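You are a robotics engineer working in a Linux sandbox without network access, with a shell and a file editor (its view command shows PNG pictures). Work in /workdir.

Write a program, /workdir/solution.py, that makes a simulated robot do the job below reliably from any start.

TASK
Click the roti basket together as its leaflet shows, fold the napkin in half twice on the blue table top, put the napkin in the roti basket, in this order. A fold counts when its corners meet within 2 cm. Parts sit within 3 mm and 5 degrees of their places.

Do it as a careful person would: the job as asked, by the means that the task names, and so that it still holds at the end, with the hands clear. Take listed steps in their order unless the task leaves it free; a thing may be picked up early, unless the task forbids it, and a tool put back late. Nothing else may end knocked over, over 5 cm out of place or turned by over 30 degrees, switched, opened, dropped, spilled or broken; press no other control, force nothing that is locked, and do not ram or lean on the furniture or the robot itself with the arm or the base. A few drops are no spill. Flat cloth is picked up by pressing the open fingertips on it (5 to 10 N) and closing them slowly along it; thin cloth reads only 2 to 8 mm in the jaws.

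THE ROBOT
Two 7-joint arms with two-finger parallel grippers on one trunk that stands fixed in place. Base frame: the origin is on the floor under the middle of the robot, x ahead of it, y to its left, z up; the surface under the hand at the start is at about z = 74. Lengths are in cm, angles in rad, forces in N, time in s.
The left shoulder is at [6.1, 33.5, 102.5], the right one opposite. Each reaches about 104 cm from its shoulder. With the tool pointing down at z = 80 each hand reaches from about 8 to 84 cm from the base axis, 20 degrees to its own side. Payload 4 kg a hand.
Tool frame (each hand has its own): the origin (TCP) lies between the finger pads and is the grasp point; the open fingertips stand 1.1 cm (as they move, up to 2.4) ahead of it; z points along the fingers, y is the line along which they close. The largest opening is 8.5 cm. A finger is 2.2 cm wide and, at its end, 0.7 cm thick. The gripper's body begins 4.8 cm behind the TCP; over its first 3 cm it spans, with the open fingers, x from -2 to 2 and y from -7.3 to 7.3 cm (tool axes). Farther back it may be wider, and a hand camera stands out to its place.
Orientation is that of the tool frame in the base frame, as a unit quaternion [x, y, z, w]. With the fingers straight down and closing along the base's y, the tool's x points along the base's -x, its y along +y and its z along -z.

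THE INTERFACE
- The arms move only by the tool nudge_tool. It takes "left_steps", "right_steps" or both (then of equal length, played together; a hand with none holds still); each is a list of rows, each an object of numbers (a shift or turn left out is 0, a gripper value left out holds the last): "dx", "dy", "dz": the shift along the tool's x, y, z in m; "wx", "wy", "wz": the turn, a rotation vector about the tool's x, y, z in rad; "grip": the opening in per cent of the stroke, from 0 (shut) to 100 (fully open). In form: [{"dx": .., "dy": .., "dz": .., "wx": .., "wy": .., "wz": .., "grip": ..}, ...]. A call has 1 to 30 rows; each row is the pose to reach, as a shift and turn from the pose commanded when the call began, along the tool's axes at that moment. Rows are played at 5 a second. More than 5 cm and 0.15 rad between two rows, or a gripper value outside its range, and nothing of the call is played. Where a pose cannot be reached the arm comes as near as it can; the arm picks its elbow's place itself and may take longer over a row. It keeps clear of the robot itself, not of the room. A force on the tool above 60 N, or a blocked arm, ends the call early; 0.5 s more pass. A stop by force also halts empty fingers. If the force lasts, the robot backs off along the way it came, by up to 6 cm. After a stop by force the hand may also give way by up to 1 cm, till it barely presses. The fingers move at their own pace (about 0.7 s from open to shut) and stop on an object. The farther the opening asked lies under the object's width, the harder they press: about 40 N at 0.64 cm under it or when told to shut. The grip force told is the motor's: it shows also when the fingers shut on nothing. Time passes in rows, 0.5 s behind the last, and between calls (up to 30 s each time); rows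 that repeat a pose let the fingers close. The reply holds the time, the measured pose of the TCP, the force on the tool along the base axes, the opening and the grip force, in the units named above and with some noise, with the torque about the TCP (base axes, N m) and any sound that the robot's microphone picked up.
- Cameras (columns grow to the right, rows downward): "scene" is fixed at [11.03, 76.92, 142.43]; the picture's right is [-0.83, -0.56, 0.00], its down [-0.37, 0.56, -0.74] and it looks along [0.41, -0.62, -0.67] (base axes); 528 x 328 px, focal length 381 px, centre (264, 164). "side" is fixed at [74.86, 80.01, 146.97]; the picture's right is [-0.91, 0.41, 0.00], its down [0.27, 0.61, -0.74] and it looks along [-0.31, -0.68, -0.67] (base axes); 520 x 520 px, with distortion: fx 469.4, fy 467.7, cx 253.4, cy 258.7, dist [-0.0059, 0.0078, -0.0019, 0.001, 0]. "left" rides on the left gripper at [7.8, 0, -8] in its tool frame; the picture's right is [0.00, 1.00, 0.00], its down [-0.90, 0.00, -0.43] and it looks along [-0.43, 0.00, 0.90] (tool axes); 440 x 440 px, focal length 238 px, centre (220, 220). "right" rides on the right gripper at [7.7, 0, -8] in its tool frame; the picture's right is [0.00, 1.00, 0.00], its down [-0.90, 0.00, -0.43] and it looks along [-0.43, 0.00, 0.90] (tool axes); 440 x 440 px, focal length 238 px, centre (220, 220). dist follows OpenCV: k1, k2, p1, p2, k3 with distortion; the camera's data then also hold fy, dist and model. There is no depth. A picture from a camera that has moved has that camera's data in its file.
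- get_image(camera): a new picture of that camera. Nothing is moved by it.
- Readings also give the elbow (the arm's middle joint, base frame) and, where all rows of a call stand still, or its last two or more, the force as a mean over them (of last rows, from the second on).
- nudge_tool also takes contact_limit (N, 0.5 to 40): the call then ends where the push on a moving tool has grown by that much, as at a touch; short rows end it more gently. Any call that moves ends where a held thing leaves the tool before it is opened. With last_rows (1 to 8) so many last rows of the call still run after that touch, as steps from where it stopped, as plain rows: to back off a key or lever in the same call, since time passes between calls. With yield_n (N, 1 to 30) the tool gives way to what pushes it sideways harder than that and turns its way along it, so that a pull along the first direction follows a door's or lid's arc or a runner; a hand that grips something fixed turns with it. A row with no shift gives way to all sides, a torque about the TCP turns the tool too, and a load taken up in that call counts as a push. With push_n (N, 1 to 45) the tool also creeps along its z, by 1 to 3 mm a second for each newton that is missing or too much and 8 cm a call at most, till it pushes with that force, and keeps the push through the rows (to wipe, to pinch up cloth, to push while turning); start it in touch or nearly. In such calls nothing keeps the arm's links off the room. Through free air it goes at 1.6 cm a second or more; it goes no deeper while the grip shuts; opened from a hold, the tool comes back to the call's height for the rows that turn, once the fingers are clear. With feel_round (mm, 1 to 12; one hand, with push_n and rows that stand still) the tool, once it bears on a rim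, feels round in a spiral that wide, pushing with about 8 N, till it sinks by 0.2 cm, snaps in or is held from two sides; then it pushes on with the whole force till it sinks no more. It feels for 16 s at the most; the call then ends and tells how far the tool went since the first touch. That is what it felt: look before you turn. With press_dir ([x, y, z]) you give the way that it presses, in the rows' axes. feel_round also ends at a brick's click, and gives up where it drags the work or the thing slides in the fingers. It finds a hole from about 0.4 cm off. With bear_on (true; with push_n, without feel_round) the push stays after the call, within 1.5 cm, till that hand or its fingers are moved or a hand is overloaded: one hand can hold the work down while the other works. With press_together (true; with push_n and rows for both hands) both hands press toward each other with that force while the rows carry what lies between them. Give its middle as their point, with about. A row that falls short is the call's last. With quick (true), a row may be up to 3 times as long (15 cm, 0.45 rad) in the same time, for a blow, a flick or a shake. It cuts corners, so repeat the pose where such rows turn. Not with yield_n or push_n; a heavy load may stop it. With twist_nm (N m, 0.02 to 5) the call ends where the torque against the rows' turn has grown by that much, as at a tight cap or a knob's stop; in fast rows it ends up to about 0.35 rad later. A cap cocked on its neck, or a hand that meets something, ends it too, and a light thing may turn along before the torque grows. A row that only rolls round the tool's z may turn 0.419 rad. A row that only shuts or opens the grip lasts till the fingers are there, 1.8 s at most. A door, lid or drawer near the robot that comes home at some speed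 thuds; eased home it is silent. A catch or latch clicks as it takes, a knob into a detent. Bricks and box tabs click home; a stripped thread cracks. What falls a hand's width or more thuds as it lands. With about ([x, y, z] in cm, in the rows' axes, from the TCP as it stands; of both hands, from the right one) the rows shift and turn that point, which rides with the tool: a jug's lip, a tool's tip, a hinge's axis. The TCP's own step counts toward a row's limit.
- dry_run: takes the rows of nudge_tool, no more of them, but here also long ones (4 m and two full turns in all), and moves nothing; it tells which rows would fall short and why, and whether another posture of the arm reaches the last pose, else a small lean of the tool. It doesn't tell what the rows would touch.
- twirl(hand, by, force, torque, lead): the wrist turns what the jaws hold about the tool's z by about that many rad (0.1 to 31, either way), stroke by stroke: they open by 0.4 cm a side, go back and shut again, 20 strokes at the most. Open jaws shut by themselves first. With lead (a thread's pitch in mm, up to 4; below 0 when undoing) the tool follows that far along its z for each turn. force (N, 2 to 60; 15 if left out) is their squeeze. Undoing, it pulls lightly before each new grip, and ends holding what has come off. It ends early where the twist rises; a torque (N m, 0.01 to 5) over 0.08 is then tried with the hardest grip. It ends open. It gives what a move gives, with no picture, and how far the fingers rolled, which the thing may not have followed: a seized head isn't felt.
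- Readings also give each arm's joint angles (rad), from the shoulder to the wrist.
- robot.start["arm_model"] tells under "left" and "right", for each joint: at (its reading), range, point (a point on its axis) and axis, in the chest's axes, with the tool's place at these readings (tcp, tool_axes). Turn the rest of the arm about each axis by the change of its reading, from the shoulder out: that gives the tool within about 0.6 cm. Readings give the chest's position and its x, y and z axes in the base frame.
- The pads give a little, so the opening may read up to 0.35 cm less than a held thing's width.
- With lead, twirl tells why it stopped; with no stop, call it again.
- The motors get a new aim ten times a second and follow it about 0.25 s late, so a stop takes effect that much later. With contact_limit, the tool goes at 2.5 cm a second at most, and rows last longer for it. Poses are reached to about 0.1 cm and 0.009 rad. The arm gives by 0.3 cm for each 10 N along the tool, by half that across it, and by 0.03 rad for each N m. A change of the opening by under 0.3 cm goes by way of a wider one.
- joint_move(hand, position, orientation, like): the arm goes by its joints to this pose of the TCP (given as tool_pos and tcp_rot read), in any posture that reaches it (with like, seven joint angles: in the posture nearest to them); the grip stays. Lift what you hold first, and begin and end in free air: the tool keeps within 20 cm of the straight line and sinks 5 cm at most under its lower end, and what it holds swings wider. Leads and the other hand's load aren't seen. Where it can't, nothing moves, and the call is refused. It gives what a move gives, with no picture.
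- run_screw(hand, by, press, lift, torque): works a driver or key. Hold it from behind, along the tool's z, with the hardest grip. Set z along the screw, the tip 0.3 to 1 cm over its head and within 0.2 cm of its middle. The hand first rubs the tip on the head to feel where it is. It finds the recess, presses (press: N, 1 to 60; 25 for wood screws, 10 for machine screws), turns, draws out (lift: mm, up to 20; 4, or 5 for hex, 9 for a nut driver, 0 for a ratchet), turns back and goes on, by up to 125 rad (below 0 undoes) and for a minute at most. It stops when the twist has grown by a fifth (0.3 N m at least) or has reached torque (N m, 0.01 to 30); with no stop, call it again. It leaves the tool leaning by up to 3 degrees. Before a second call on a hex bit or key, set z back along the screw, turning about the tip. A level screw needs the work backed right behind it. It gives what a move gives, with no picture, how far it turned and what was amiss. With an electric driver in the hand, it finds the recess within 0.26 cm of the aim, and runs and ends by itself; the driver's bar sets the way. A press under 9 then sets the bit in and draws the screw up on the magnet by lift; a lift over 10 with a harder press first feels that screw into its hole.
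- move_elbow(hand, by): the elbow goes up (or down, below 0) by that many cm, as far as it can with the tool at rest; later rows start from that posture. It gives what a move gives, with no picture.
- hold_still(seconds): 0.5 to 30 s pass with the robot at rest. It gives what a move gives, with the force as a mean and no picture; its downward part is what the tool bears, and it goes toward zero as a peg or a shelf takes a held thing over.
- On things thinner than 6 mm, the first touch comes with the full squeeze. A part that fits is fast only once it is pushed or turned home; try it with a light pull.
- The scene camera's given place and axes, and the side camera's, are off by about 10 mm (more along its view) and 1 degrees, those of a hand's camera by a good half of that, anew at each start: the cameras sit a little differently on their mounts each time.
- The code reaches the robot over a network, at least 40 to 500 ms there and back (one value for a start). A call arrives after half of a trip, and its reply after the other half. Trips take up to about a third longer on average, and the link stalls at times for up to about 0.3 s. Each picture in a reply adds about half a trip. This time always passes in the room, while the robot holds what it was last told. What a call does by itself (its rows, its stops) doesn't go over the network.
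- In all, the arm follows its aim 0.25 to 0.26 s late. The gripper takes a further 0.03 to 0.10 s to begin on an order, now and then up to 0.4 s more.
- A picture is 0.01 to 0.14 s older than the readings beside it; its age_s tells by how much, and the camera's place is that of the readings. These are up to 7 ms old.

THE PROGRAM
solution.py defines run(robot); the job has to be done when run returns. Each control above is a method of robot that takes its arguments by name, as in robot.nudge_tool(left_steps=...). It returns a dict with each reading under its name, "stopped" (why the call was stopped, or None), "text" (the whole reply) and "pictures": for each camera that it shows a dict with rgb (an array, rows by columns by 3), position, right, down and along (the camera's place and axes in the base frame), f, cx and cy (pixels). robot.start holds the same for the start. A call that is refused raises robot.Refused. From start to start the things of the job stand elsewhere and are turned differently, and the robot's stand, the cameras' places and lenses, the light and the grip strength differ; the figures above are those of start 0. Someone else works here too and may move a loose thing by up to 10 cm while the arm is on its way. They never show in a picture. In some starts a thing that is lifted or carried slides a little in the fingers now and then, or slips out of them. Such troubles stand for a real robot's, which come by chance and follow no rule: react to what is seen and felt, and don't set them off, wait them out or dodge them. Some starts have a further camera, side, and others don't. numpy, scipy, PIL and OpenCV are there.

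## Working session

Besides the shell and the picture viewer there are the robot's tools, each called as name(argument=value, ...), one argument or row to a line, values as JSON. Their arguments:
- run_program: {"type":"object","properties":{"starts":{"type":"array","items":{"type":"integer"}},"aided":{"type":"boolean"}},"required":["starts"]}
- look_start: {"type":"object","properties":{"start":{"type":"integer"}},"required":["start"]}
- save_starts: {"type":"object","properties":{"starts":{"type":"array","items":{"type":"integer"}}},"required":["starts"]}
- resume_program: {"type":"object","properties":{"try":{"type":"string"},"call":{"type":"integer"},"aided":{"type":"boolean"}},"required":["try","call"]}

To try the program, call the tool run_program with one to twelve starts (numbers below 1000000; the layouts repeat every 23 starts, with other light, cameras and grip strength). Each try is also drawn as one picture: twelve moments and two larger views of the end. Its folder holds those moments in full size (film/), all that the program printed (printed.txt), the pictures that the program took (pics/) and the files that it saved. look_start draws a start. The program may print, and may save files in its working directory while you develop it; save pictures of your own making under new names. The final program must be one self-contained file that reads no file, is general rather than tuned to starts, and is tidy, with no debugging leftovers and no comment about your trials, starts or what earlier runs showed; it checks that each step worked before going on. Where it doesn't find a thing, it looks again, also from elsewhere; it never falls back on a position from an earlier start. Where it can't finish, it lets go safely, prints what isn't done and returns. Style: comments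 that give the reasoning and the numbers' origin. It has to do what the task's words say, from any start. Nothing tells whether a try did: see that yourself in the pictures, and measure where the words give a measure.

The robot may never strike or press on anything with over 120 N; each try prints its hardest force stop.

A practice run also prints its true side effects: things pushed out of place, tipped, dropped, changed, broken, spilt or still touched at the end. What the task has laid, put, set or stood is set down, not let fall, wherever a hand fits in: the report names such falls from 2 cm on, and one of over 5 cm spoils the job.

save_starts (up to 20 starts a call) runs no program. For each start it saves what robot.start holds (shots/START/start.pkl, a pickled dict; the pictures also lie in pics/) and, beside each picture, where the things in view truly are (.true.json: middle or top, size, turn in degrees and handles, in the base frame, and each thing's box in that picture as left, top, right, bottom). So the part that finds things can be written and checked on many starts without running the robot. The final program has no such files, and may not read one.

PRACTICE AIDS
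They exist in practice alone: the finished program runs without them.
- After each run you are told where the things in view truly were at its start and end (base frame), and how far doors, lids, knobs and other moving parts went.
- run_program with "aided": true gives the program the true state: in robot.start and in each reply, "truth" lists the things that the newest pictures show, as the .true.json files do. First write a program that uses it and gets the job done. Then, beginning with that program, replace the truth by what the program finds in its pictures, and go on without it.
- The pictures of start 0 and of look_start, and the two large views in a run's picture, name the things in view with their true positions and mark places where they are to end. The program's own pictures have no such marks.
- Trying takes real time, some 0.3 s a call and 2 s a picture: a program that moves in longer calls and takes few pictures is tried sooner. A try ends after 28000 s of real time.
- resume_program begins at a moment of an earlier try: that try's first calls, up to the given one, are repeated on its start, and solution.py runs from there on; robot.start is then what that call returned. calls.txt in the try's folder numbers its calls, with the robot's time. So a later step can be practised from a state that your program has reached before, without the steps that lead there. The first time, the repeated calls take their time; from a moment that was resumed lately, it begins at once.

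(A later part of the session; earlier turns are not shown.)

View /workdir/v/a.png

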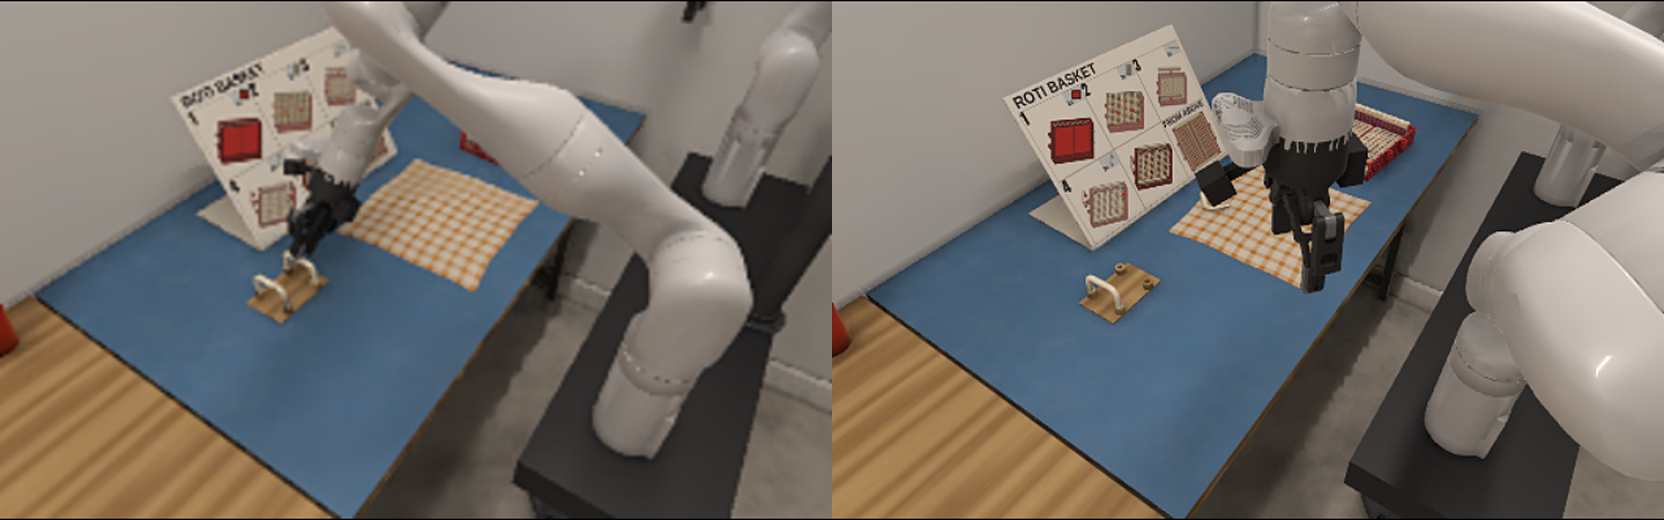

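```bash
cd /workdir && wc -l p*_*.py dev2.py m1.py && cat build.sh && cat p1_motion.py
```

```text
  292 p1_motion.py
  439 p2_vision.py
  215 p3_scene.py
  404 p4_basket.py
  191 p5_cloth.py
   48 p6_main.py
   98 dev2.py
   30 m1.py
 1717 total
#!/bin/sh
# build.sh [dev main]: without arguments the final program
cd /workdir
if [ -n "$1" ]; then cat p1_*.py p2_*.py p3_*.py p4_*.py $(ls p5_*.py 2>/dev/null) p6_*.py dev2.py $1 > solution.py
else cat p[1-6]_*.py | grep -v '#DEV' > solution.py; fi
python -c "compile(open('solution.py').read(),'s','exec')" && wc -l solution.py
import itertools
from collections import namedtuple

import cv2
import numpy as np
from scipy.optimize import least_squares
from scipy.spatial.transform import Rotation

HANDS = ("left", "right")
UP = np.array([0.0, 0.0, 1.0])
TABLE = 74.0            # height of the table top, from the task sheet
TIP = 2.42              # nearly shut fingertips ahead of the TCP, by touch
STROKE = 8.53           # opening at grip 100
ROW_SHIFT = 4.5         # a row may shift 5 cm and turn 0.15 rad
ROW_TURN = 0.14
REACH = 72.0            # shoulder to wrist: 73.5 stretched, less a reserve
CAMERA = np.array([7.7, 0, -8])     # a hand's camera in the tool's frame,
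SIGHT = np.array([-0.43, 0, 0.9])   # and the way it looks
CRUISE = 91.0           # the open fingers then clear the basket's handles


class Trouble(Exception):
    """A step did not work."""


class Mishap(Trouble):
    """A thing is not where it was thought to be; a new look may mend that."""


# ------------------------------------------------------------------ geometry

def unit(v):
    return np.asarray(v, float) / np.linalg.norm(v)


def heading(degrees):
    a = np.radians(degrees)
    return np.array([np.cos(a), np.sin(a), 0.0])


def azimuth(v):
    return np.degrees(np.arctan2(v[1], v[0]))


def wrap(degrees, period=360.0):
    return (degrees + period / 2) % period - period / 2


def turn(axis, degrees):
    return Rotation.from_rotvec(unit(axis) * np.radians(degrees)).as_matrix()


def at_height(p, z):
    return np.array([p[0], p[1], z])


def down(side, lean=0.0, toward=None):
    """Tool axes with the fingers down and the camera on the azimuth `side`.

    The fingers then swing by `lean` degrees to the azimuth `toward`, which is
    the camera's side if left out."""
    x = heading(side)
    axes = np.column_stack([x, np.cross(-UP, x), -UP])
    way = x if toward is None else heading(toward)
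    return turn(np.cross(way, UP), lean) @ axes


class Pose:
    """A place `p` and axes `R`; a @ b is b, given in a's frame."""

    def __init__(self, p, R):
        self.p, self.R = np.array(p, float), np.array(R, float)

    def __matmul__(self, other):
        return Pose(self.point(other.p), self.R @ other.R)

    def point(self, local):
        return self.p + np.asarray(local, float) @ self.R.T

    def local(self, point):
        return (np.asarray(point, float) - self.p) @ self.R

    def inverse(self):
        return Pose(-self.p @ self.R, self.R.T)

    def shifted(self, by):
        return Pose(self.p + by, self.R)

    def backed(self, cm):
        return self.shifted(-cm * self.R[:, 2])

    @property
    def yaw(self):
        return azimuth(self.R[:, 0])


def flat(x, y, yaw, z=TABLE):
    return Pose([x, y, z], turn(UP, yaw))


def tip_ahead(opening):
    """The fingertips draw back as the fingers open (measured by touch)."""
    return np.interp(opening, [1.7, 3.0, 5.1, STROKE], [TIP, 2.35, 2.06, 1.08])


def tips_at(point, axes):
    return Pose(point, axes).backed(TIP)


def between(a, b, step=ROW_SHIFT, extra_turns=0, rows=1):
    """Poses on the straight way from a to b. The tool's z swings the short
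    way; the roll about it can take whole turns more or less."""
    normal = np.cross(a.R[:, 2], b.R[:, 2])
    sine = np.linalg.norm(normal)
    swing = normal / max(sine, 1e-9) * np.arctan2(sine, a.R[:, 2] @ b.R[:, 2])
    swung = Rotation.from_rotvec(swing).as_matrix() @ a.R
    roll = Rotation.from_matrix(swung.T @ b.R).as_rotvec()[2]
    roll += 2 * np.pi * extra_turns
    count = max(rows, np.linalg.norm(b.p - a.p) / step,
                np.hypot(np.linalg.norm(swing), roll) / ROW_TURN)
    count = int(np.ceil(count))
    return [Pose(a.p + (b.p - a.p) * f,
                 Rotation.from_rotvec(swing * f).as_matrix() @ a.R
                 @ Rotation.from_rotvec([0, 0, roll * f]).as_matrix())
            for f in np.arange(1, count + 1) / count]


# ---------------------------------------------------------------------- arms

class Arms:
    """Moves the hands to poses in the base frame."""

    def __init__(self, robot):
        self.robot = robot
        self.reply = robot.start
        self.aim = {hand: self.pose(hand) for hand in HANDS}
        self.shoulder, self.roll_sign = {}, {}
        for hand in HANDS:
            model = robot.start["arm_model"][hand]
            joint = np.array(model["point"])
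            self.shoulder[hand] = joint[1] + robot.start["chest position"]
            self.upper_arm = np.linalg.norm(joint[3] - joint[1])
            self.forearm = np.linalg.norm(joint[5] - joint[3])
            self.hand_length = np.linalg.norm(model["tcp"] - joint[5])
            # The right arm counts its last joint the other way round.
            self.roll_sign[hand] = np.sign(np.dot(model["axis"][6], -UP))

    def pose(self, hand):
        axes = Rotation.from_quat(self.reply[hand + "_tcp_rot"]).as_matrix()
        return Pose(self.reply[hand + "_tool_pos"], axes)

    def opening(self, hand):
        return self.reply[hand + "_opening"]

    def posture(self, hand, pose):
        """Shoulder-to-wrist distance, wrist bend and wrist roll (degrees) of
        the arm at this pose, with the elbow straight up."""
        wrist = pose.backed(self.hand_length).p
        span = np.linalg.norm(wrist - self.shoulder[hand])
        along = (wrist - self.shoulder[hand]) / span
        a, b = self.upper_arm, self.forearm
        d = np.clip(span, a - b + 0.1, a + b - 0.1)
        foot = (a * a - b * b + d * d) / (2 * d)
        rise = unit(UP - along * along[2]) * np.sqrt(a * a - foot * foot)
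        fore = unit((d - foot) * along - rise) @ pose.R
        return span, np.degrees(np.arccos(fore[2])), -azimuth(fore)

    def strain(self, hand, pose):
        """Near 0 for an easy pose, over 1 for one at the arm's limits."""
        span, bend, roll = self.posture(hand, pose)
        # The elbow folds to 24 cm, the wrist bends 117 and rolls 175 degrees;
        # past 150 the arm swings its elbow far out to spare the wrist.
        # A nearly straight wrist has to spin fast for a small move.
        return max((span - REACH + 6) / 6, (31 - span) / 5, (bend - 102) / 12,
                   (25 - bend) / 18, (abs(roll) - 110) / 45, 0.0)

    def unwind(self, hand, pose):
        """Goes by the joints to a pose in free air, ending elbow up."""
        span, bend, roll = self.posture(hand, pose)
        way = azimuth(pose.backed(self.hand_length).p - self.shoulder[hand])
        sign = self.roll_sign[hand]
        like = np.radians([-sign * way, 35, 0, 75, 0, bend, sign * roll])
        self.reply = self.robot.joint_move(
            hand=hand, position=pose.p.tolist(), like=like.tolist(),
            orientation=Rotation.from_matrix(pose.R).as_quat().tolist())
        self.aim[hand] = self.pose(hand)

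    def route(self, hand, goals, step=ROW_SHIFT):
        """Poses through the goals, rolling the way that the wrist can go."""
        here = self.pose(hand)
        joint = self.reply[hand + "_joint angles"][6] * self.roll_sign[hand]
        roll = np.degrees(joint)
        roll += wrap(self.posture(hand, here)[2] - roll)
        poses = []
        for goal in goals:
            for pose in between(here, goal):
                roll += wrap(self.posture(hand, pose)[2] - roll)
            # A little overwinding is better than a whole turn on a short way.
            turns = -round(roll / 360) if abs(roll) > 190 else 0
            poses += between(here, goal, step, turns)
            here, roll = goal, roll + 360 * turns
        return poses

    def nudge(self, **arguments):
        self.reply = self.robot.nudge_tool(**arguments)
        self.aim = {hand: self.pose(hand) for hand in HANDS}

    def play(self, paths, grip=None, **options):
        """Runs the hands through lists of poses of equal length. Returns
        whether they got to the end."""
        count = len(next(iter(paths.values())))
        done = 0
        while done < count:
            # 21 rows turn less than half a turn, so no rotation vector flips.
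            batch = min(21, count - done)
            starts = {hand: self.aim[hand] for hand in paths}
            lead = max(len(between(starts[h], paths[h][done])) for h in paths)
            if lead > 1:
                batch = 1
            steps, ends = {}, {}
            for hand, start in starts.items():
                poses = between(start, paths[hand][done], rows=lead)
                poses = (poses + paths[hand][done + 1:done + batch])[:21]
                steps[hand + "_steps"] = [self.row(start, pose, grip)
                                          for pose in poses]
                ends[hand] = poses[-1]
            self.nudge(**steps, **options)
            if self.reply["stopped"] or "out of reach" in self.reply["text"]:
                return False
            # Rows count from the commanded pose, which each move misses anew
            # by about 0.05 cm. So the readings correct it only by a quarter.
            for hand, end in ends.items():
                told = self.pose(hand)
                if np.linalg.norm(told.p - end.p) < 0.25 and "push_n" not in options:
                    self.aim[hand] = between(end, told, rows=4)[0]
            done += batch if lead <= 21 else 0
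        return True

    @staticmethod
    def row(start, pose, grip):
        step = start.inverse() @ pose
        numbers = [*step.p / 100, *Rotation.from_matrix(step.R).as_rotvec()]
        row = dict(zip(("dx", "dy", "dz", "wx", "wy", "wz"), map(float, numbers)))
        if grip is not None:
            row["grip"] = float(min(100, 100 * grip / STROKE))
        return row

    def move(self, hand, *goals, step=ROW_SHIFT, **options):
        return self.play({hand: self.route(hand, goals, step)}, **options)

    def move_both(self, goals, step=ROW_SHIFT, **options):
        """Straight to the goals, all hands in the same time."""
        rows = max(len(between(self.pose(h), g, step)) for h, g in goals.items())
        return self.play({h: between(self.pose(h), g, step, rows=rows)
                          for h, g in goals.items()}, **options)

    def grip(self, hands, opening):
        row = {"grip": float(min(100, 100 * opening / STROKE))}
        aim = self.aim
        self.nudge(**{hand + "_steps": [row] for hand in hands})
        if not self.reply["stopped"]:
            self.aim = aim

    def go(self, hand, *goals, **options):
        """A move through free air, which has to succeed."""
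        if not self.move(hand, *goals, **options):
            self.fail(hand)

    def fail(self, hand):
        why = self.reply["stopped"] or "the pose is out of reach"
        if "left the tool" in why:
            raise Mishap("it slipped out of the fingers")
        raise Trouble(f"the {hand} hand did not get there: {why}")

    def travel(self, hand, goal, grip=None):
        """To a pose by way of the air above the things. Backing along a
        leaning tool, unlike rising, takes the wrist toward the shoulder."""
        def raised(pose):
            return pose.backed(max(0, (pose.p[2] - CRUISE) / pose.R[2, 2]))

        if self.move(hand, raised(self.pose(hand)), raised(goal), goal, grip=grip):
            return
        if not self.reply["stopped"]:
            # The arm has drifted into a posture that doesn't reach the goal.
            self.go(hand, raised(self.pose(hand)))
            self.unwind(hand, raised(goal).backed(5))
            return self.go(hand, goal, grip=grip)
        self.fail(hand)

    def heard(self, sound):
        return any("heard" in line and sound in line
                   for line in self.reply["text"].splitlines())
```

```bash
cd /workdir && cat p2_vision.py
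```

```text
# ------------------------------------------------------------------ pictures

def small_pose(numbers):
    """A shift in cm and a rotation vector in degrees."""
    axes = Rotation.from_rotvec(np.radians(numbers[3:])).as_matrix()
    return Pose(numbers[:3], axes)


def ramp(value, low, high):
    return np.clip((value - low) / (high - low), 0, 1)


def read(image, pixels):
    """The image's values at a table of pixels; 0 outside of it."""
    table = np.clip(pixels, -9, 9999).astype(np.float32).reshape(-1, *pixels.shape[-2:])
    if not table.size:
        return np.zeros(pixels.shape[:-1])
    values = cv2.remap(image, table[..., 0], table[..., 1], cv2.INTER_LINEAR)
    return values.reshape(pixels.shape[:-1] + image.shape[2:])


def lattice(middle, half, cell):
    """Points of a level square about `middle`; rows run along x."""
    steps = np.arange(-round(half / cell), round(half / cell) + 1) * cell
    return middle + np.stack(np.broadcast_arrays(steps[:, None], steps, 0.0), -1)


def peak_offset(before, peak, after):
    return 0.5 * (before - after) / np.minimum(before - 2 * peak + after, -1e-9)


def largest_patch(mask):
    _, labels, stats, _ = cv2.connectedComponentsWithStats(mask.astype(np.uint8))
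    if len(stats) < 2:
        return mask
    return labels == 1 + stats[1:, cv2.CC_STAT_AREA].argmax()


def colours(rgb):
    """Maps from 0 to 1 of the colours of the job's things. Ratios of channels
    do not change with the light's strength. Once the table top is balanced to
    a fixed blue, (R-G)/(R+G) is 0.53 on the basket and 0.2 at most elsewhere;
    (B-R)/(B+R) is 0.24 on the table, -0.11 on cream parts, -0.33 on wood."""
    rgb = cv2.GaussianBlur(rgb, (0, 0), 0.6) + 2
    table = rgb[(rgb[..., 2] > 1.3 * rgb[..., 0]) & (rgb[..., 1] > 50)]
    if len(table) > 0.03 * rgb[..., 0].size:
        rgb *= [0.755, 1, 1.235] / np.median(table / table[:, 1:2], axis=0)
    r, g, b = cv2.split(rgb)
    blue = ramp((b - r) / (b + r), 0.03, 0.15) * ramp(g, 25, 40)
    red = ramp((r - g) / (r + g), 0.27, 0.43)
    tan = ramp((r - b) / (r + b), 0.18, 0.28) * (1 - red)
    pale = ramp(1 - blue - red - tan, 0, 1) * ramp(g, 60, 95)
    # Warm light turns a cream part nearly tan, and its shaded side is dim.
    cream = (1 - blue - red) * (1 - 0.7 * ramp((r - b) / (r + b), 0.24, 0.32)) * ramp(g, 30, 50)
    relief = np.tanh(8 * (g / cv2.GaussianBlur(g, (0, 0), 6) - 1))
    return dict(blue=blue, red=red, tan=tan, cream=cream, pale=pale, relief=relief)


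def fingers(opening):
    """Corners of the palm, the pads and the linkages in the tool's frame."""
    gap, tip = opening / 2, tip_ahead(opening)
    # Back from the tip, inner side, outer side, half width; from pictures.
    pad = [(0, gap, gap + 0.7, 1.1), (3.7, gap, gap + 1.1, 1.2)]
    linkage = [(3.7, gap + 0.3, gap + 1.2, 1.3), (4.9, gap + 0.4, gap + 3.2, 1.5),
               (8.6, 0.9, 6.6, 1.6)]
    palm = block((-2, 2), (-3, 3), (-7, -5.3))
    return [palm] + [np.array([(x, sign * y, tip - back) for back, *sides, half in body
                               for x in (-half, half) for y in sides])
                     for sign in (1, -1) for body in (pad, linkage)]


class View:
    """A hand camera's picture. `mount` sets the camera's told place right."""

    def __init__(self, picture, mount, tool, opening):
        self.rgb = picture["rgb"].astype(np.float32)
        self.focal = picture["f"]
        # The told centre counts from the picture's corner, OpenCV from the
        # middle of the first pixel.
        self.centre = np.array([picture["cx"], picture["cy"]]) - 0.5
        axes = np.column_stack([picture[k] for k in ("right", "down", "along")])
        self.told = Pose(picture["position"], Rotation.from_matrix(axes).as_matrix())
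        self.camera = self.told @ mount
        self.tool = tool
        self.clear = np.ones(self.rgb.shape[:2], np.float32)
        self.hide(fingers(opening), tool)
        self.colour = {name: seen * self.clear
                       for name, seen in colours(self.rgb).items()}

    def project(self, points):
        local = self.camera.local(points)
        depth = np.maximum(local[..., 2:], 1e-3)
        return local[..., :2] / depth * self.focal + self.centre

    def cast(self, pixels, z):
        """Where the rays through the pixels meet the level z."""
        slope = (pixels - self.centre) / self.focal
        rays = np.insert(slope, 2, 1.0, axis=-1) @ self.camera.R.T
        return self.camera.p + rays * ((z - self.camera.p[2]) / rays[..., 2:])

    def sample(self, image, points):
        return read(image, self.project(points))

    def hull(self, points):
        """The corners, in order, of a convex body's picture: their numbers and
        pixels. A body that reaches behind the camera has none."""
        if self.camera.local(points)[:, 2].min() < 1:
            return np.zeros(0, int), np.zeros((0, 2))
        pixels = self.project(points)
        order = cv2.convexHull(pixels.astype(np.float32), returnPoints=False)[:, 0]
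        return order, pixels[order]

    def hide(self, bodies, pose):
        """Marks the picture of a thing as no use for what lies behind it."""
        for body in bodies:
            corners = self.hull(pose.point(body))[1].round().astype(np.int32)
            if len(corners):
                cv2.fillConvexPoly(self.clear, corners, 0)
                cv2.polylines(self.clear, [corners], True, 0, 3)


# -------------------------------------------------------------------- shapes

class Shape:
    """How a thing looks, in its own frame; sizes are measured in pictures.

    rest: height of the origin when the thing stands on the table.
    size: half its length, half its width, and its top over the origin.
    sure: the least score and support (see search and fit) of a true sight.
    marks: (colour, weight, points on one level), to find it by.
    bodies: corners of its convex pieces, to measure it by. They have `colour`.
    backdrop: further pieces, whose own edges are no use."""

    def __init__(self, name, rest, size, sure, marks, bodies=(), colour=None, backdrop=()):
        self.name, self.rest, self.sure, self.marks = name, rest, sure, marks
        self.half, self.top = size[:2], size[2]
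        self.bodies, self.colour, self.backdrop = bodies, colour, backdrop
        self.box = block((-size[0], size[0]), (-size[1], size[1]), (-rest, self.top))


def spread(xs, ys, z=0.0):
    return np.array([(x, y, z) for x in xs for y in ys], float)


def frame(half_x, half_y, z, step=0.7):
    """Points round a rectangle."""
    points = []
    for way in (0, 90, 180, 270):
        depth, half = (half_y, half_x) if way % 180 else (half_x, half_y)
        count = round(2 * half / step)
        for along in half * ((2 * np.arange(count) + 1) / count - 1):
            points.append(depth * heading(way) + along * heading(way + 90) + z * UP)
    return np.array(points)


def block(xs, ys, zs, bevel=0.0):
    """Corners of a box between these bounds, its edges bevelled."""
    corners = np.array(list(itertools.product(xs, ys, zs)), float)
    inward = bevel * np.sign(corners.mean(0) - corners)
    return np.vstack([corners + inward * way for way in 1 - np.eye(3)]) if bevel else corners


def ring(middle, radius, axes=np.eye(3)):
    return Pose(middle, axes).point([radius * heading(a) for a in range(0, 360, 15)])


def post(x, y, radius, zs):
    return np.vstack([ring([x, y, z], radius) for z in zs])


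def basket_shape():
    """Origin under the floor's middle, x to a wall with sockets."""
    sockets = spread((-10.9, 10.9), (-3.2, 3.2), 4.5)
    rings = np.vstack([sockets + 0.5 * heading(a) for a in range(0, 360, 60)])
    marks = [("red", 1.3, spread((-10.1, 10.1), np.arange(-10, 10.1, 0.5), 4.5)),
             ("red", 0.3, rings), ("red", -0.3, rings[:, [1, 0, 2]]),
             ("red", -0.6, frame(10.9, 10.9, 4.5)), ("red", -0.6, frame(10.9, 10.9, 0))]
    bodies = [post(x, y, 0.8, (2.8, 4.5)) for x, y, _ in sockets]
    bodies += [post(x, y, 0.3, (0, 4.48)) for x, y, _ in spread((-10.1, 10.1), (-10.1, 10.1))]
    # The walls come in pieces, as some of them may be behind the camera.
    pieces = [(flat(0, 0, way, 0), (y - 2.2, y + 2.2))
              for way in range(0, 360, 90) for y in range(-8, 9, 4)]
    bodies += [side.point(block((10, 10.31), ys, (0, 4.5), 0.09)) for side, ys in pieces]
    floor = [side.point(block((9.3, 10.2), ys, (0, 0.1))) for side, ys in pieces]
    return Shape("basket", 0.0, (11.7, 10.4, 4.5), (0.55, 0.4), marks, bodies, "red", floor)


def grid_shape():
    """Origin on the plate's top, x along it. It has 15 by 7 holes, a fin on
    top, and a rail under each outer row of holes."""
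    along, across = np.arange(-7, 8) * 1.262, np.arange(-3, 4) * 1.274
    holes = spread(along, across[1:-1])
    holes = holes[(abs(holes[:, 0]) > 3) | (holes[:, 1] != 0)]
    crossings = spread(along[1:] - 0.63, across[1:] - 0.64)
    marks = [("relief", 0.35, crossings), ("relief", -0.35, holes),
             ("pale", 0.3, frame(9.5, 4.5, 0)), ("pale", -0.3, frame(10.4, 5.4, 0))]
    xs, ys = (np.r_[-end, np.add.outer(middles, (-0.33, 0.33)).ravel(), end]
              for end, middles in ((9.77, along), (4.78, across)))
    bodies = [block(bar, ys[[0, -1]], (0, 0)) for bar in xs.reshape(-1, 2)]
    bodies += [block(xs[[0, -1]], bar, (0, 0)) for bar in ys.reshape(-1, 2)]
    bodies.append(block((-2.2, 2.2), (-0.2, 0.2), (0, 0.9)))
    rails = [block((-9.5, 9.5), (y - 0.3, y + 0.3), (-0.8, 0)) for y in (-3.85, 3.85)]
    return Shape("grid", 0.8, (9.8, 4.8, 0.9), (0.6, 0.2), marks, bodies, "pale", rails)


def trim_shape():
    """Origin on the top, x along it. It is a channel, open below."""
    along, across = np.arange(-8.2, 8.3, 0.2), (-0.3, 0, 0.3)
    top, beside = spread(along, across, -0.3), spread(along, (-1.5, 1.5), -0.3)
    marks = [("pale", 0.6, top), ("tan", -0.5, top), ("blue", 0.4, beside),
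             ("red", 0.4, beside), ("pale", -0.3, beside),
             ("pale", -0.2, spread((-9.2, -8.9, 8.9, 9.2), across, -0.3))]
    bodies = [block((-8.5, 8.5), (-0.6, 0.6), (-0.6, 0.02), 0.08)]
    bodies += [block((-8.5, 8.5), (0.2 * lip, 0.59 * lip), (-1.3, -0.3)) for lip in (-1, 1)]
    return Shape("trim", 1.3, (8.5, 0.6, 0), (0.75, 0.7), marks, bodies, "cream")


def handle_shape():
    """Origin on the bar's axis, x along it; it rests in its holder. Each leg
    ends in a collar and a peg."""
    centre = np.array([1.8, 0, -1.42])
    bend = [turn([0, 1, 0], a) for a in range(90, 181, 15)]
    rings = [ring([0, 0, 0], 0.51, bend[0]), ring([3.22, 0, -3.4], 0.51)]
    rings[1:1] = [ring(centre - 1.42 * axes[:, 0], 0.51, axes) for axes in bend]
    half = [np.vstack(pair) for pair in zip(rings, rings[1:])]
    half += [post(3.22, 0, 0.7, (-3.34, -3.57)),
             np.vstack([post(3.22, 0, 0.42, (-3.5, -4.68)), ring([3.22, 0, -4.97], 0.1)])]
    bodies = half + [body * [-1, 1, 1] for body in half]
    return Shape("handle", 5.25, (3.9, 0.7, 0.5), (0, 0.4), [], bodies, "cream")


def holder_shape():
    """The wooden block that the handles stand in; origin on its top, x along
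    their bars."""
    marks = [("tan", 0.75, spread(np.arange(-3.8, 3.9, 0.4), (-5.6, -1.5, 0, 1.5, 5.6))),
             ("blue", 0.35, frame(5.2, 6.9, 0)), ("tan", -0.75, frame(5.2, 6.9, 0)),
             ("blue", -0.35, frame(3.9, 5.6, 0))]
    return Shape("holder", 0.8, (4.3, 6.0, 0), (0.7, 0), marks)


def napkin_shape():
    inside = spread(*[np.arange(-13.5, 14, 0.75)] * 2)
    marks = [("tan", 0.7, inside), ("pale", 0.3, inside), ("blue", -0.6, frame(14, 14, 0)),
             ("blue", 0.6, frame(16, 16, 0)), ("tan", -0.6, frame(16, 16, 0))]
    return Shape("napkin", 0.1, (15.2, 15.2, 0), (0.5, 0), marks)


def leaflet_shape():
    """The board that leans back by 36 degrees; origin in the middle of its
    foot, x along the foot, and the board toward -y."""
    along = np.arange(-20.5, 21, 0.5)
    marks = [("pale", 0.5, spread(along, [-0.5], 0.7)), ("tan", -0.5, spread(along, [-0.5], 0.7)),
             ("blue", 0.5, spread(along, [0.7])), ("pale", -0.3, spread(along, [0.7]))]
    for z in (1, 4):
        marks += [("blue", -0.3, spread(along, [-0.73 * z], z)),
                  ("pale", -0.1, spread((-22.5, -21.7, 21.7, 22.5), [-0.73 * z], z))]
    return Shape("leaflet", 0.0, (21, 0, 26.5), (0.55, 0), marks)


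BASKET, GRID, TRIM, HANDLE = basket_shape(), grid_shape(), trim_shape(), handle_shape()
HOLDER, NAPKIN, LEAFLET = holder_shape(), napkin_shape(), leaflet_shape()


# ------------------------------------------------------------------- finding

def search(view, shape, middle, half, count=1):
    """The poses on the table within `half` of `middle` where the shape's marks
    fit best, each with its score, which is about 1 for a clear sight."""
    cell = 0.2 if max(shape.half) < 11 else 0.3
    size = int(max(np.hypot(*points.T[:2]).max() for *_, points in shape.marks) / cell) + 2
    half = round(half / cell) * cell
    maps = [view.sample(view.colour[colour], lattice(
        at_height(middle, TABLE + shape.rest + points[0, 2]), half + size * cell, cell))
        for colour, _, points in shape.marks]
    best, yaws = -9.0, 0.0
    for yaw in np.arange(0, 180, 3.0):
        score = 0
        for seen, (_, weight, points) in zip(maps, shape.marks):
            cells = np.round((points @ turn(UP, yaw).T)[:, :2] / cell).astype(int)
            kernel = np.zeros((2 * size + 1,) * 2, np.float32)
            np.add.at(kernel, tuple(cells.T + size), weight / len(points))
            score = score + cv2.matchTemplate(seen, kernel, cv2.TM_CCORR)
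        best, yaws = np.maximum(score, best), np.where(score > best, yaw, yaws)
    places, found = lattice(middle, half, cell), []
    for _ in range(count):
        at = np.unravel_index(best.argmax(), best.shape)
        pose = flat(*places[at][:2], yaws[at], TABLE + shape.rest)
        found.append((best[at], pose))
        taken = np.multiply(shape.half, (1.6, 1)) + 1.5
        best[(abs(pose.local(places)[..., :2]) < taken).all(-1)] = -9
    return found


def silhouette(view, shape, pose):
    """Points on the thing's outline, one in three pixels: in its own frame, in
    the picture, and the picture's direction out of the thing at each."""
    solid, sides = np.zeros_like(view.clear), [np.zeros((0, 10))]
    for number, body in enumerate([*shape.bodies, *shape.backdrop]):
        order, corners = view.hull(pose.point(body))
        if len(order):
            cv2.fillConvexPoly(solid, np.round(16 * corners).astype(np.int32), 1, shift=4)
        if number < len(shape.bodies):
            start = np.hstack([body[order], corners])
            sides.append(np.hstack([start, np.roll(start, -1, 0) - start]))
    sides = np.vstack(sides)
    lengths = np.linalg.norm(sides[:, 8:], axis=1)
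    ends = np.cumsum(lengths)
    way = np.arange(1.5, lengths.sum(), 3)
    side = np.searchsorted(ends, way)
    points = sides[side, :3] + sides[side, 5:8] * (1 - (ends[side] - way) / lengths[side])[:, None]
    pixels = view.project(pose.point(points))
    out = sides[side, :7:-1] * [1, -1] / lengths[side, None]
    keep = (read(solid, pixels + 2 * out) < 0.3) & (read(view.clear, pixels) > 0.99)
    view.ids = (side[keep], (1 - (ends[side] - way) / lengths[side])[keep], sides)  #DEV
    return points[keep], pixels[keep], out[keep]


def find_edges(view, colour, pixels, out, reach):
    """How far out from each pixel the colour ends, and how clearly. The colour
    tells which step in the picture is the edge; the step's steepest place,
    which blur does not shift, tells where it is."""
    offsets = np.arange(-reach - 2.5, reach + 2.6, 0.5)
    lines = pixels[:, None] + offsets[:, None] * out[:, None]
    rgb, own = read(view.rgb, lines), read(view.colour[colour], lines)
    slope = np.linalg.norm(rgb[:, 2:] - rgb[:, :-2], axis=-1)
    before, here, after = slope[:, 3:-5], slope[:, 4:-4], slope[:, 5:-3]
    clearly = (own[:, :-10] - own[:, 10:]) * read(view.clear, lines)[:, 10:]
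    clearly *= ramp(here, 4, 16) * (here >= before) * (here >= after)
    offsets = offsets[5:-5]
    column = (clearly * np.sqrt(here) * (1 - 0.4 * (offsets / reach) ** 2)).argmax(1)
    at = np.arange(len(pixels)), column
    fine = np.clip(peak_offset(before[at], here[at], after[at]), -1, 1)
    return offsets[column] + 0.5 * fine, ramp(clearly[at], 0.2, 0.7)


def fit(view, shape, pose, freedom, axes=None, reaches=(8, 4, 2)):
    """Moves the pose till the shape's outline lies on the picture's edges.
    `freedom` is how far it may be off along and about `axes`, or its own.
    Returns it with its support: the share of the outline that met an edge."""
    pivot = Pose(pose.p, pose.R if axes is None else axes)
    inner = pivot.inverse() @ pose

    def moved(numbers):
        return pivot @ small_pose(numbers[:6] * freedom) @ inner

    def gaps(numbers):
        # Blur and light swell or shrink the whole outline by about 0.25 pixels.
        return np.sum(view.project(moved(numbers).point(points)) * out, 1) + 0.25 * numbers[6] - goal

    def misses(numbers):
        # Stray edges count little. All edges together weigh as much as 40
        # good to 0.3 pixels, since neighbours share their errors.
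        soft = np.arcsinh(gaps(numbers) / (0.2 * reach)) * 0.2 * reach
        return np.r_[soft / 0.3 * np.sqrt(40 * weight / (weight.sum() + 20)), numbers]

    numbers = np.zeros(7)
    for reach in reaches:
        points, pixels, out = silhouette(view, shape, moved(numbers))
        if len(points) < 10:
            return pose, 0.0
        offset, weight = find_edges(view, shape.colour, pixels, out, reach)
        goal = np.sum(pixels * out, 1) + offset
        numbers = least_squares(misses, numbers, max_nfev=12).x
    # The few points on a thin thing's ends count as much as its long sides.
    met = weight * (abs(gaps(numbers)) < 1.2)
    quarter = np.round(np.arctan2(*out.T) / (np.pi / 2)) % 4
    view.last = (pixels, out, offset, weight, gaps(numbers), points)  #DEV
    return moved(numbers), np.mean([met[quarter == q].mean() for q in set(quarter)])


def table_bounds(views):
    """The blue top's near edge (x) and right end (y)."""
    points = lattice(np.array([65, 0, TABLE]), 90, 0.5)
    blue = np.max([view.sample(view.colour["blue"], points) for view in views], 0)
    top = points[largest_patch(blue > 0.7)]
    if len(top) < 2000:
        raise Trouble("the blue table top is not in sight")
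    return np.percentile(top[:, :2], 0.2, axis=0)


# --------------------------------------------------------------- calibration

def match_checks(views, pairs, middle, slack):
    """Pixels that show the same spot of the napkin in two views, as rows of
    (view, view, pixel, pixel); sought within `slack` mm of each other."""
    cell, half = 0.1, 14
    points = lattice(middle, 15, cell)
    maps, usable = [], []
    for view in views:
        checks = np.log(view.sample(view.rgb, points)[..., 2] + 10)
        maps.append(cv2.GaussianBlur(checks, (0, 0), 1) - cv2.GaussianBlur(checks, (0, 0), 6))
        cloth = view.sample(view.colour["tan"] + view.colour["pale"], points) > 0.5
        usable.append(cv2.erode(cloth.astype(np.uint8), np.ones((2 * half + 13,) * 2),
                                borderValue=0))
    rim = half + slack
    spots = np.arange(rim, len(points) - rim, 20)
    rows = []
    for (i, j), a, b in itertools.product(pairs, spots, spots):
        if not (usable[i][a, b] and usable[j][a, b]):
            continue
        likeness = cv2.matchTemplate(
            maps[j][a - rim:a + rim + 1, b - rim:b + rim + 1],
            maps[i][a - half:a + half + 1, b - half:b + half + 1], cv2.TM_CCOEFF_NORMED)
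        u, w = np.unravel_index(likeness.argmax(), likeness.shape)
        if likeness[u, w] > 0.8 and 0 < min(u, w) and max(u, w) < 2 * slack:
            shift = np.array([u - slack + peak_offset(*likeness[u - 1:u + 2, w]),
                              w - slack + peak_offset(*likeness[u, w - 1:w + 2]), 0])
            rows.append((i, j, *views[i].project(points[a, b]),
                         *views[j].project(points[a, b] + cell * shift)))
    return np.array(rows).reshape(-1, 6)


def fit_mount(views, middle):
    """The camera's error on its mount, as the one that makes all views of the
    flat, checked napkin agree; None if they don't. The checks repeat every
    3 cm, so views from like sides come first, and several depths are tried."""
    def misses(numbers):
        ends = np.zeros((2, len(rows), 3))
        for k, view in enumerate(views):
            view.camera = view.told @ small_pose(numbers)
            for end in (0, 1):
                own = rows[:, end] == k
                ends[end, own] = view.cast(rows[own, 2 + 2 * end:4 + 2 * end], middle[2])
        return np.r_[(ends[0] - ends[1])[:, :2].ravel(), 0.03 * numbers]

    pairs = list(itertools.combinations(range(len(views)), 2))
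    alike = [(i, j) for i, j in pairs if views[i].told.R[:, 0] @ views[j].told.R[:, 0] > 0.3]
    for depth in (0, -1.2, 1.2):
        numbers, rows = np.array([0, 0, depth, 0, 0, 0.0]), np.zeros((0, 6))
        for some, slack in ((alike, 14), (pairs, 12), (pairs, 6), (pairs, 3)):
            misses(numbers)
            rows = match_checks(views, some, middle, slack)
            numbers = least_squares(misses, numbers, loss="cauchy",
                                    f_scale=0.3 if slack > 10 else 0.03).x
        if np.sum(abs(misses(numbers)) < 0.04) > max(1.3 * len(rows), 700):
            return small_pose(numbers)
    return None
```

```bash
cd /workdir && cat p3_scene.py
```

```text
# --------------------------------------------------------------------- scene

# How far a thing that stands on the table may be off its presumed pose.
STANDING = np.array([1, 1, 0.05, 0.12, 0.12, 5])

# Places to look from: hand, x from the table's near edge, y from the robot's
# middle, height, and the tool's heading and lean. A lean of 25 degrees points
# the camera straight down.
LOOKOUTS = [("right", 9, -28, 112, 0, 32), ("left", 9, 22, 112, 0, 32),
            ("right", -2, -36, 108, 0, 24), ("left", -2, 36, 108, 0, 24),
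            ("right", 24, -38, 102, -10, 35), ("left", 18, 40, 102, 10, 32),
            ("right", 18, -12, 104, 10, 32), ("right", 10, -46, 102, -20, 28)]


def aligned(pose, like):
    """Basket and parts look the same after half a turn."""
    return pose @ flat(0, 0, 180, 0) if pose.R[:, 0] @ like.R[:, 0] < 0 else pose


def distance(a, b):
    return np.linalg.norm((a.p - b.p)[:2])


def overlap(shape, pose, other_shape, other_pose, margin=0.0):
    """The area that two things share on the table, the first one widened."""
    def outline(shape, pose, margin):
        corners = shape.box[[0, 2, 6, 4]]
        return pose.point(corners + margin * np.sign(corners))[:, :2].astype(np.float32)

    return cv2.intersectConvexConvex(outline(shape, pose, margin),
                                     outline(other_shape, other_pose, 0))[0]


def gripper(opening):
    """Points on the fingers, and on the camera and the box opposite it."""
    backs, gap = np.arange(0, 11.0), opening / 2
    widths = np.interp(backs, (0, 3.7, 4.9, 8.6), (gap + 0.7, gap + 1.2, gap + 3.2, 6.6))
    sides = [spread((-1.2, 1.2), (-y, y), TIP - back) for back, y in zip(backs, widths)]
    housing = [spread((-5.9, 0, 5, 10.1), (-4.5, 0, 4.5), -back) for back in (7.5, 13)]
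    return np.vstack(sides + housing)


class Scene:
    """Where the things are, as last seen."""

    def __init__(self, arms):
        self.arms = arms
        self.mount = dict.fromkeys(HANDS, small_pose(np.zeros(6)))
        self.near_edge = self.right_end = None
        self.loose = {shape: [] for shape in
                      (BASKET, GRID, TRIM, HANDLE, HOLDER, NAPKIN, LEAFLET)}
        self.seated = []    # (shape, pose in the basket's frame)

    @property
    def basket(self):
        return self.loose[BASKET][0]

    def look(self, hand):
        picture = self.arms.robot.get_image(camera=hand)["pictures"][hand]
        return View(picture, self.mount[hand], self.arms.pose(hand), self.arms.opening(hand))

    def park(self, hand):
        """Beside the trunk, clear of the other hand's work and of the room's
        wall, which is just past the table's right end."""
        rest = Pose([27, 46, 106], down(50))
        if hand == "right":
            rest = Pose([25, max(self.right_end + 17, -50), 106], down(0))
        if np.linalg.norm(self.arms.pose(hand).p - rest.p) > 2:
            self.arms.travel(hand, rest, grip=STROKE)

    def clear_way_for(self, hand):
        self.park(HANDS[1 - HANDS.index(hand)])

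    def look_down(self, hand, point, height):
        """A view from straight above the point, which shows well over the fingers."""
        axes = down(0, 8)
        self.clear_way_for(hand)
        self.arms.travel(hand, Pose(point + height * UP - axes @ CAMERA, axes), STROKE)
        return self.look(hand)

    def sightings(self, view, shape, middle, half):
        """Poses of loose things of this shape in the view, with their scores."""
        found = []
        for score, pose in search(view, shape, middle, half, count=3) if shape.marks else ():
            support = 0.0
            if score >= shape.sure[0] and shape.bodies:
                pose, support = fit(view, shape, pose, STANDING)
            if (score >= shape.sure[0] and support >= shape.sure[1]
                    and self.on_table(view, shape, pose)):
                found.append((score + support, pose))
        return found

    def on_table(self, view, shape, pose):
        """What is in the basket or printed on the leaflet is no loose thing."""
        x, y, _ = pose.p
        if not (0 < x - self.near_edge < 68 and 0 < y - self.right_end < 125):
            return False
        sight = pose.p + np.outer(np.linspace(0, 1, 40), view.camera.p - pose.p)
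        skip = [s for s in self.loose if s is shape or s not in (BASKET, LEAFLET)]
        return self.clearance(sight, skip) > 0

    def survey(self, wanted):
        """Looks from one place after another till it has found as many things
        of each shape as `wanted` says."""
        found = {shape: [] for shape in wanted}
        for number, (hand, x, y, z, side, lean) in enumerate(LOOKOUTS):
            self.clear_way_for(hand)
            # Nearer than 44 cm the upper arm would lean back and could swing
            # into the wall; the hand then stays ahead and looks back.
            ahead = max(0, 44 - self.near_edge - x)
            place = [self.near_edge + x + ahead, max(y, self.right_end + 16), z]
            self.arms.travel(hand, Pose(place, down(side, lean - 1.2 * ahead)), STROKE)
            view = self.look(hand)
            middle = view.cast(view.centre - (0, 50), TABLE)
            for shape, count in wanted.items():
                found[shape] += self.sightings(view, shape, middle, 38)
                poses = []
                for _, pose in sorted(found[shape], key=lambda f: -f[0]):
                    if all(overlap(shape, pose, shape, other, 0.5) < 3 for other in poses):
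                        poses.append(pose)
                found[shape] = [f for f in found[shape] if f[1] in poses]
                like = (self.loose[shape] + poses)[:1]
                if poses:
                    self.loose[shape] = [aligned(pose, *like) for pose in poses[:count]]
            # A leaflet that the first looks miss is far from the work.
            missing = [shape.name for shape, count in wanted.items()
                       if len(found[shape]) < count and (shape is not LEAFLET or number < 1)]
            if not missing:
                return
        raise Trouble("not found: " + ", ".join(missing))

    def first_look(self):
        """Finds the table and the napkin, calibrates both hand cameras on the
        napkin, and then finds all other things."""
        for hand, y in zip(HANDS, (28, -28)):
            self.arms.unwind(hand, Pose([40, y, 112], down(0, 25)))
        self.near_edge, self.right_end = table_bounds([self.look(hand) for hand in HANDS])
        self.survey({NAPKIN: 1})
        for hand in HANDS:
            self.calibrate(hand)
        self.survey({LEAFLET: 1, BASKET: 1, NAPKIN: 1, HOLDER: 1, GRID: 2, TRIM: 2})
        self.loose[HANDLE] = [self.loose[HOLDER][0] @ flat(0, y, 0, HANDLE.rest - HOLDER.rest)
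                              for y in (-3.5, 3.5)]

    def calibrate(self, hand):
        arms, own = self.arms, 1 if hand == "left" else -1
        self.clear_way_for(hand)
        for shift in (0, -4):
            middle, views = self.loose[NAPKIN][0].p, []
            for side, lean, away in ((0, 15, 36), (-90, 25, 24), (-40, 0, 22),
                                     (20, -10, 22), (90, 0, 24)):
                axes = down(own * side, lean)
                back = axes @ (CAMERA + away * SIGHT)
                options = [Pose(middle - back + (shift - 3, own * y, 0), axes)
                           for y in range(4, 17, 3)]
                goal = min(options, key=lambda pose: max(arms.strain(hand, pose), 0.8))
                (arms.go if views else arms.travel)(hand, goal, grip=STROKE)
                views.append(self.look(hand))
            mount = fit_mount(views, middle)
            if mount:
                self.mount[hand] = mount
                return
            self.survey({NAPKIN: 1})
        raise Trouble(f"the {hand} hand's camera could not be calibrated")

    def confirm(self, view, shape, expected):
        """Checks a thing that has just been measured; what is left to correct is
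        the error of one short move of the arm."""
        pose, support = fit(view, shape, expected, [0.05, 0.05, 0.02, 0.05, 0.05, 0.25], reaches=(4, 2))
        if support < 0.6 * shape.sure[1]:
            raise Mishap(f"a {shape.name} is not where it was")
        return pose

    def refine(self, view, shape, expected, start=None):
        """Measures a loose thing where it is expected, and notes its pose."""
        start = start or expected
        pose, support = fit(view, shape, flat(*start.p[:2], start.yaw, TABLE + shape.rest), STANDING)
        if support < shape.sure[1]:
            raise Mishap(f"a {shape.name} is not where it was")
        self.loose[shape] = [pose] + [p for p in self.loose[shape] if p is not expected]
        return pose

    def locate(self, view, shape, expected):
        """The same for a thing that somebody may have moved by up to 10 cm."""
        others = [pose for pose in self.loose[shape] if pose is not expected]
        found = [(score, pose) for score, pose in self.sightings(view, shape, expected.p, 11)
                 if all(distance(pose, other) > 3 for other in others)]
        pose = max(found, key=lambda f: f[0], default=(0, expected))[1]
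        return self.refine(view, shape, expected, aligned(pose, expected))

    def hide_seated(self, view):
        """Seated trims and handles cover edges of the basket."""
        for shape, seat in self.seated:
            if shape is not GRID:
                view.hide(shape.bodies, self.basket @ seat)
        return view

    def things(self):
        for shape, poses in self.loose.items():
            yield from ((shape, pose) for pose in poses)
        yield from ((shape, self.basket @ seat) for shape, seat in self.seated)

    def clearance(self, points, skip=()):
        """The least gap from the points to the room's wall and to the things,
        but for the shapes and poses in `skip`."""
        gap = points[:, 1].min() - self.right_end
        for shape, pose in self.things():
            if shape is NAPKIN or shape in skip or pose in skip:
                continue
            x, y, z = pose.local(points).T
            across = 0.81 * y + 0.59 * z if shape is LEAFLET else abs(y) - shape.half[1]
            gap = min(gap, np.max([abs(x) - shape.half[0], across, z - shape.top], 0).min())
        return gap
```

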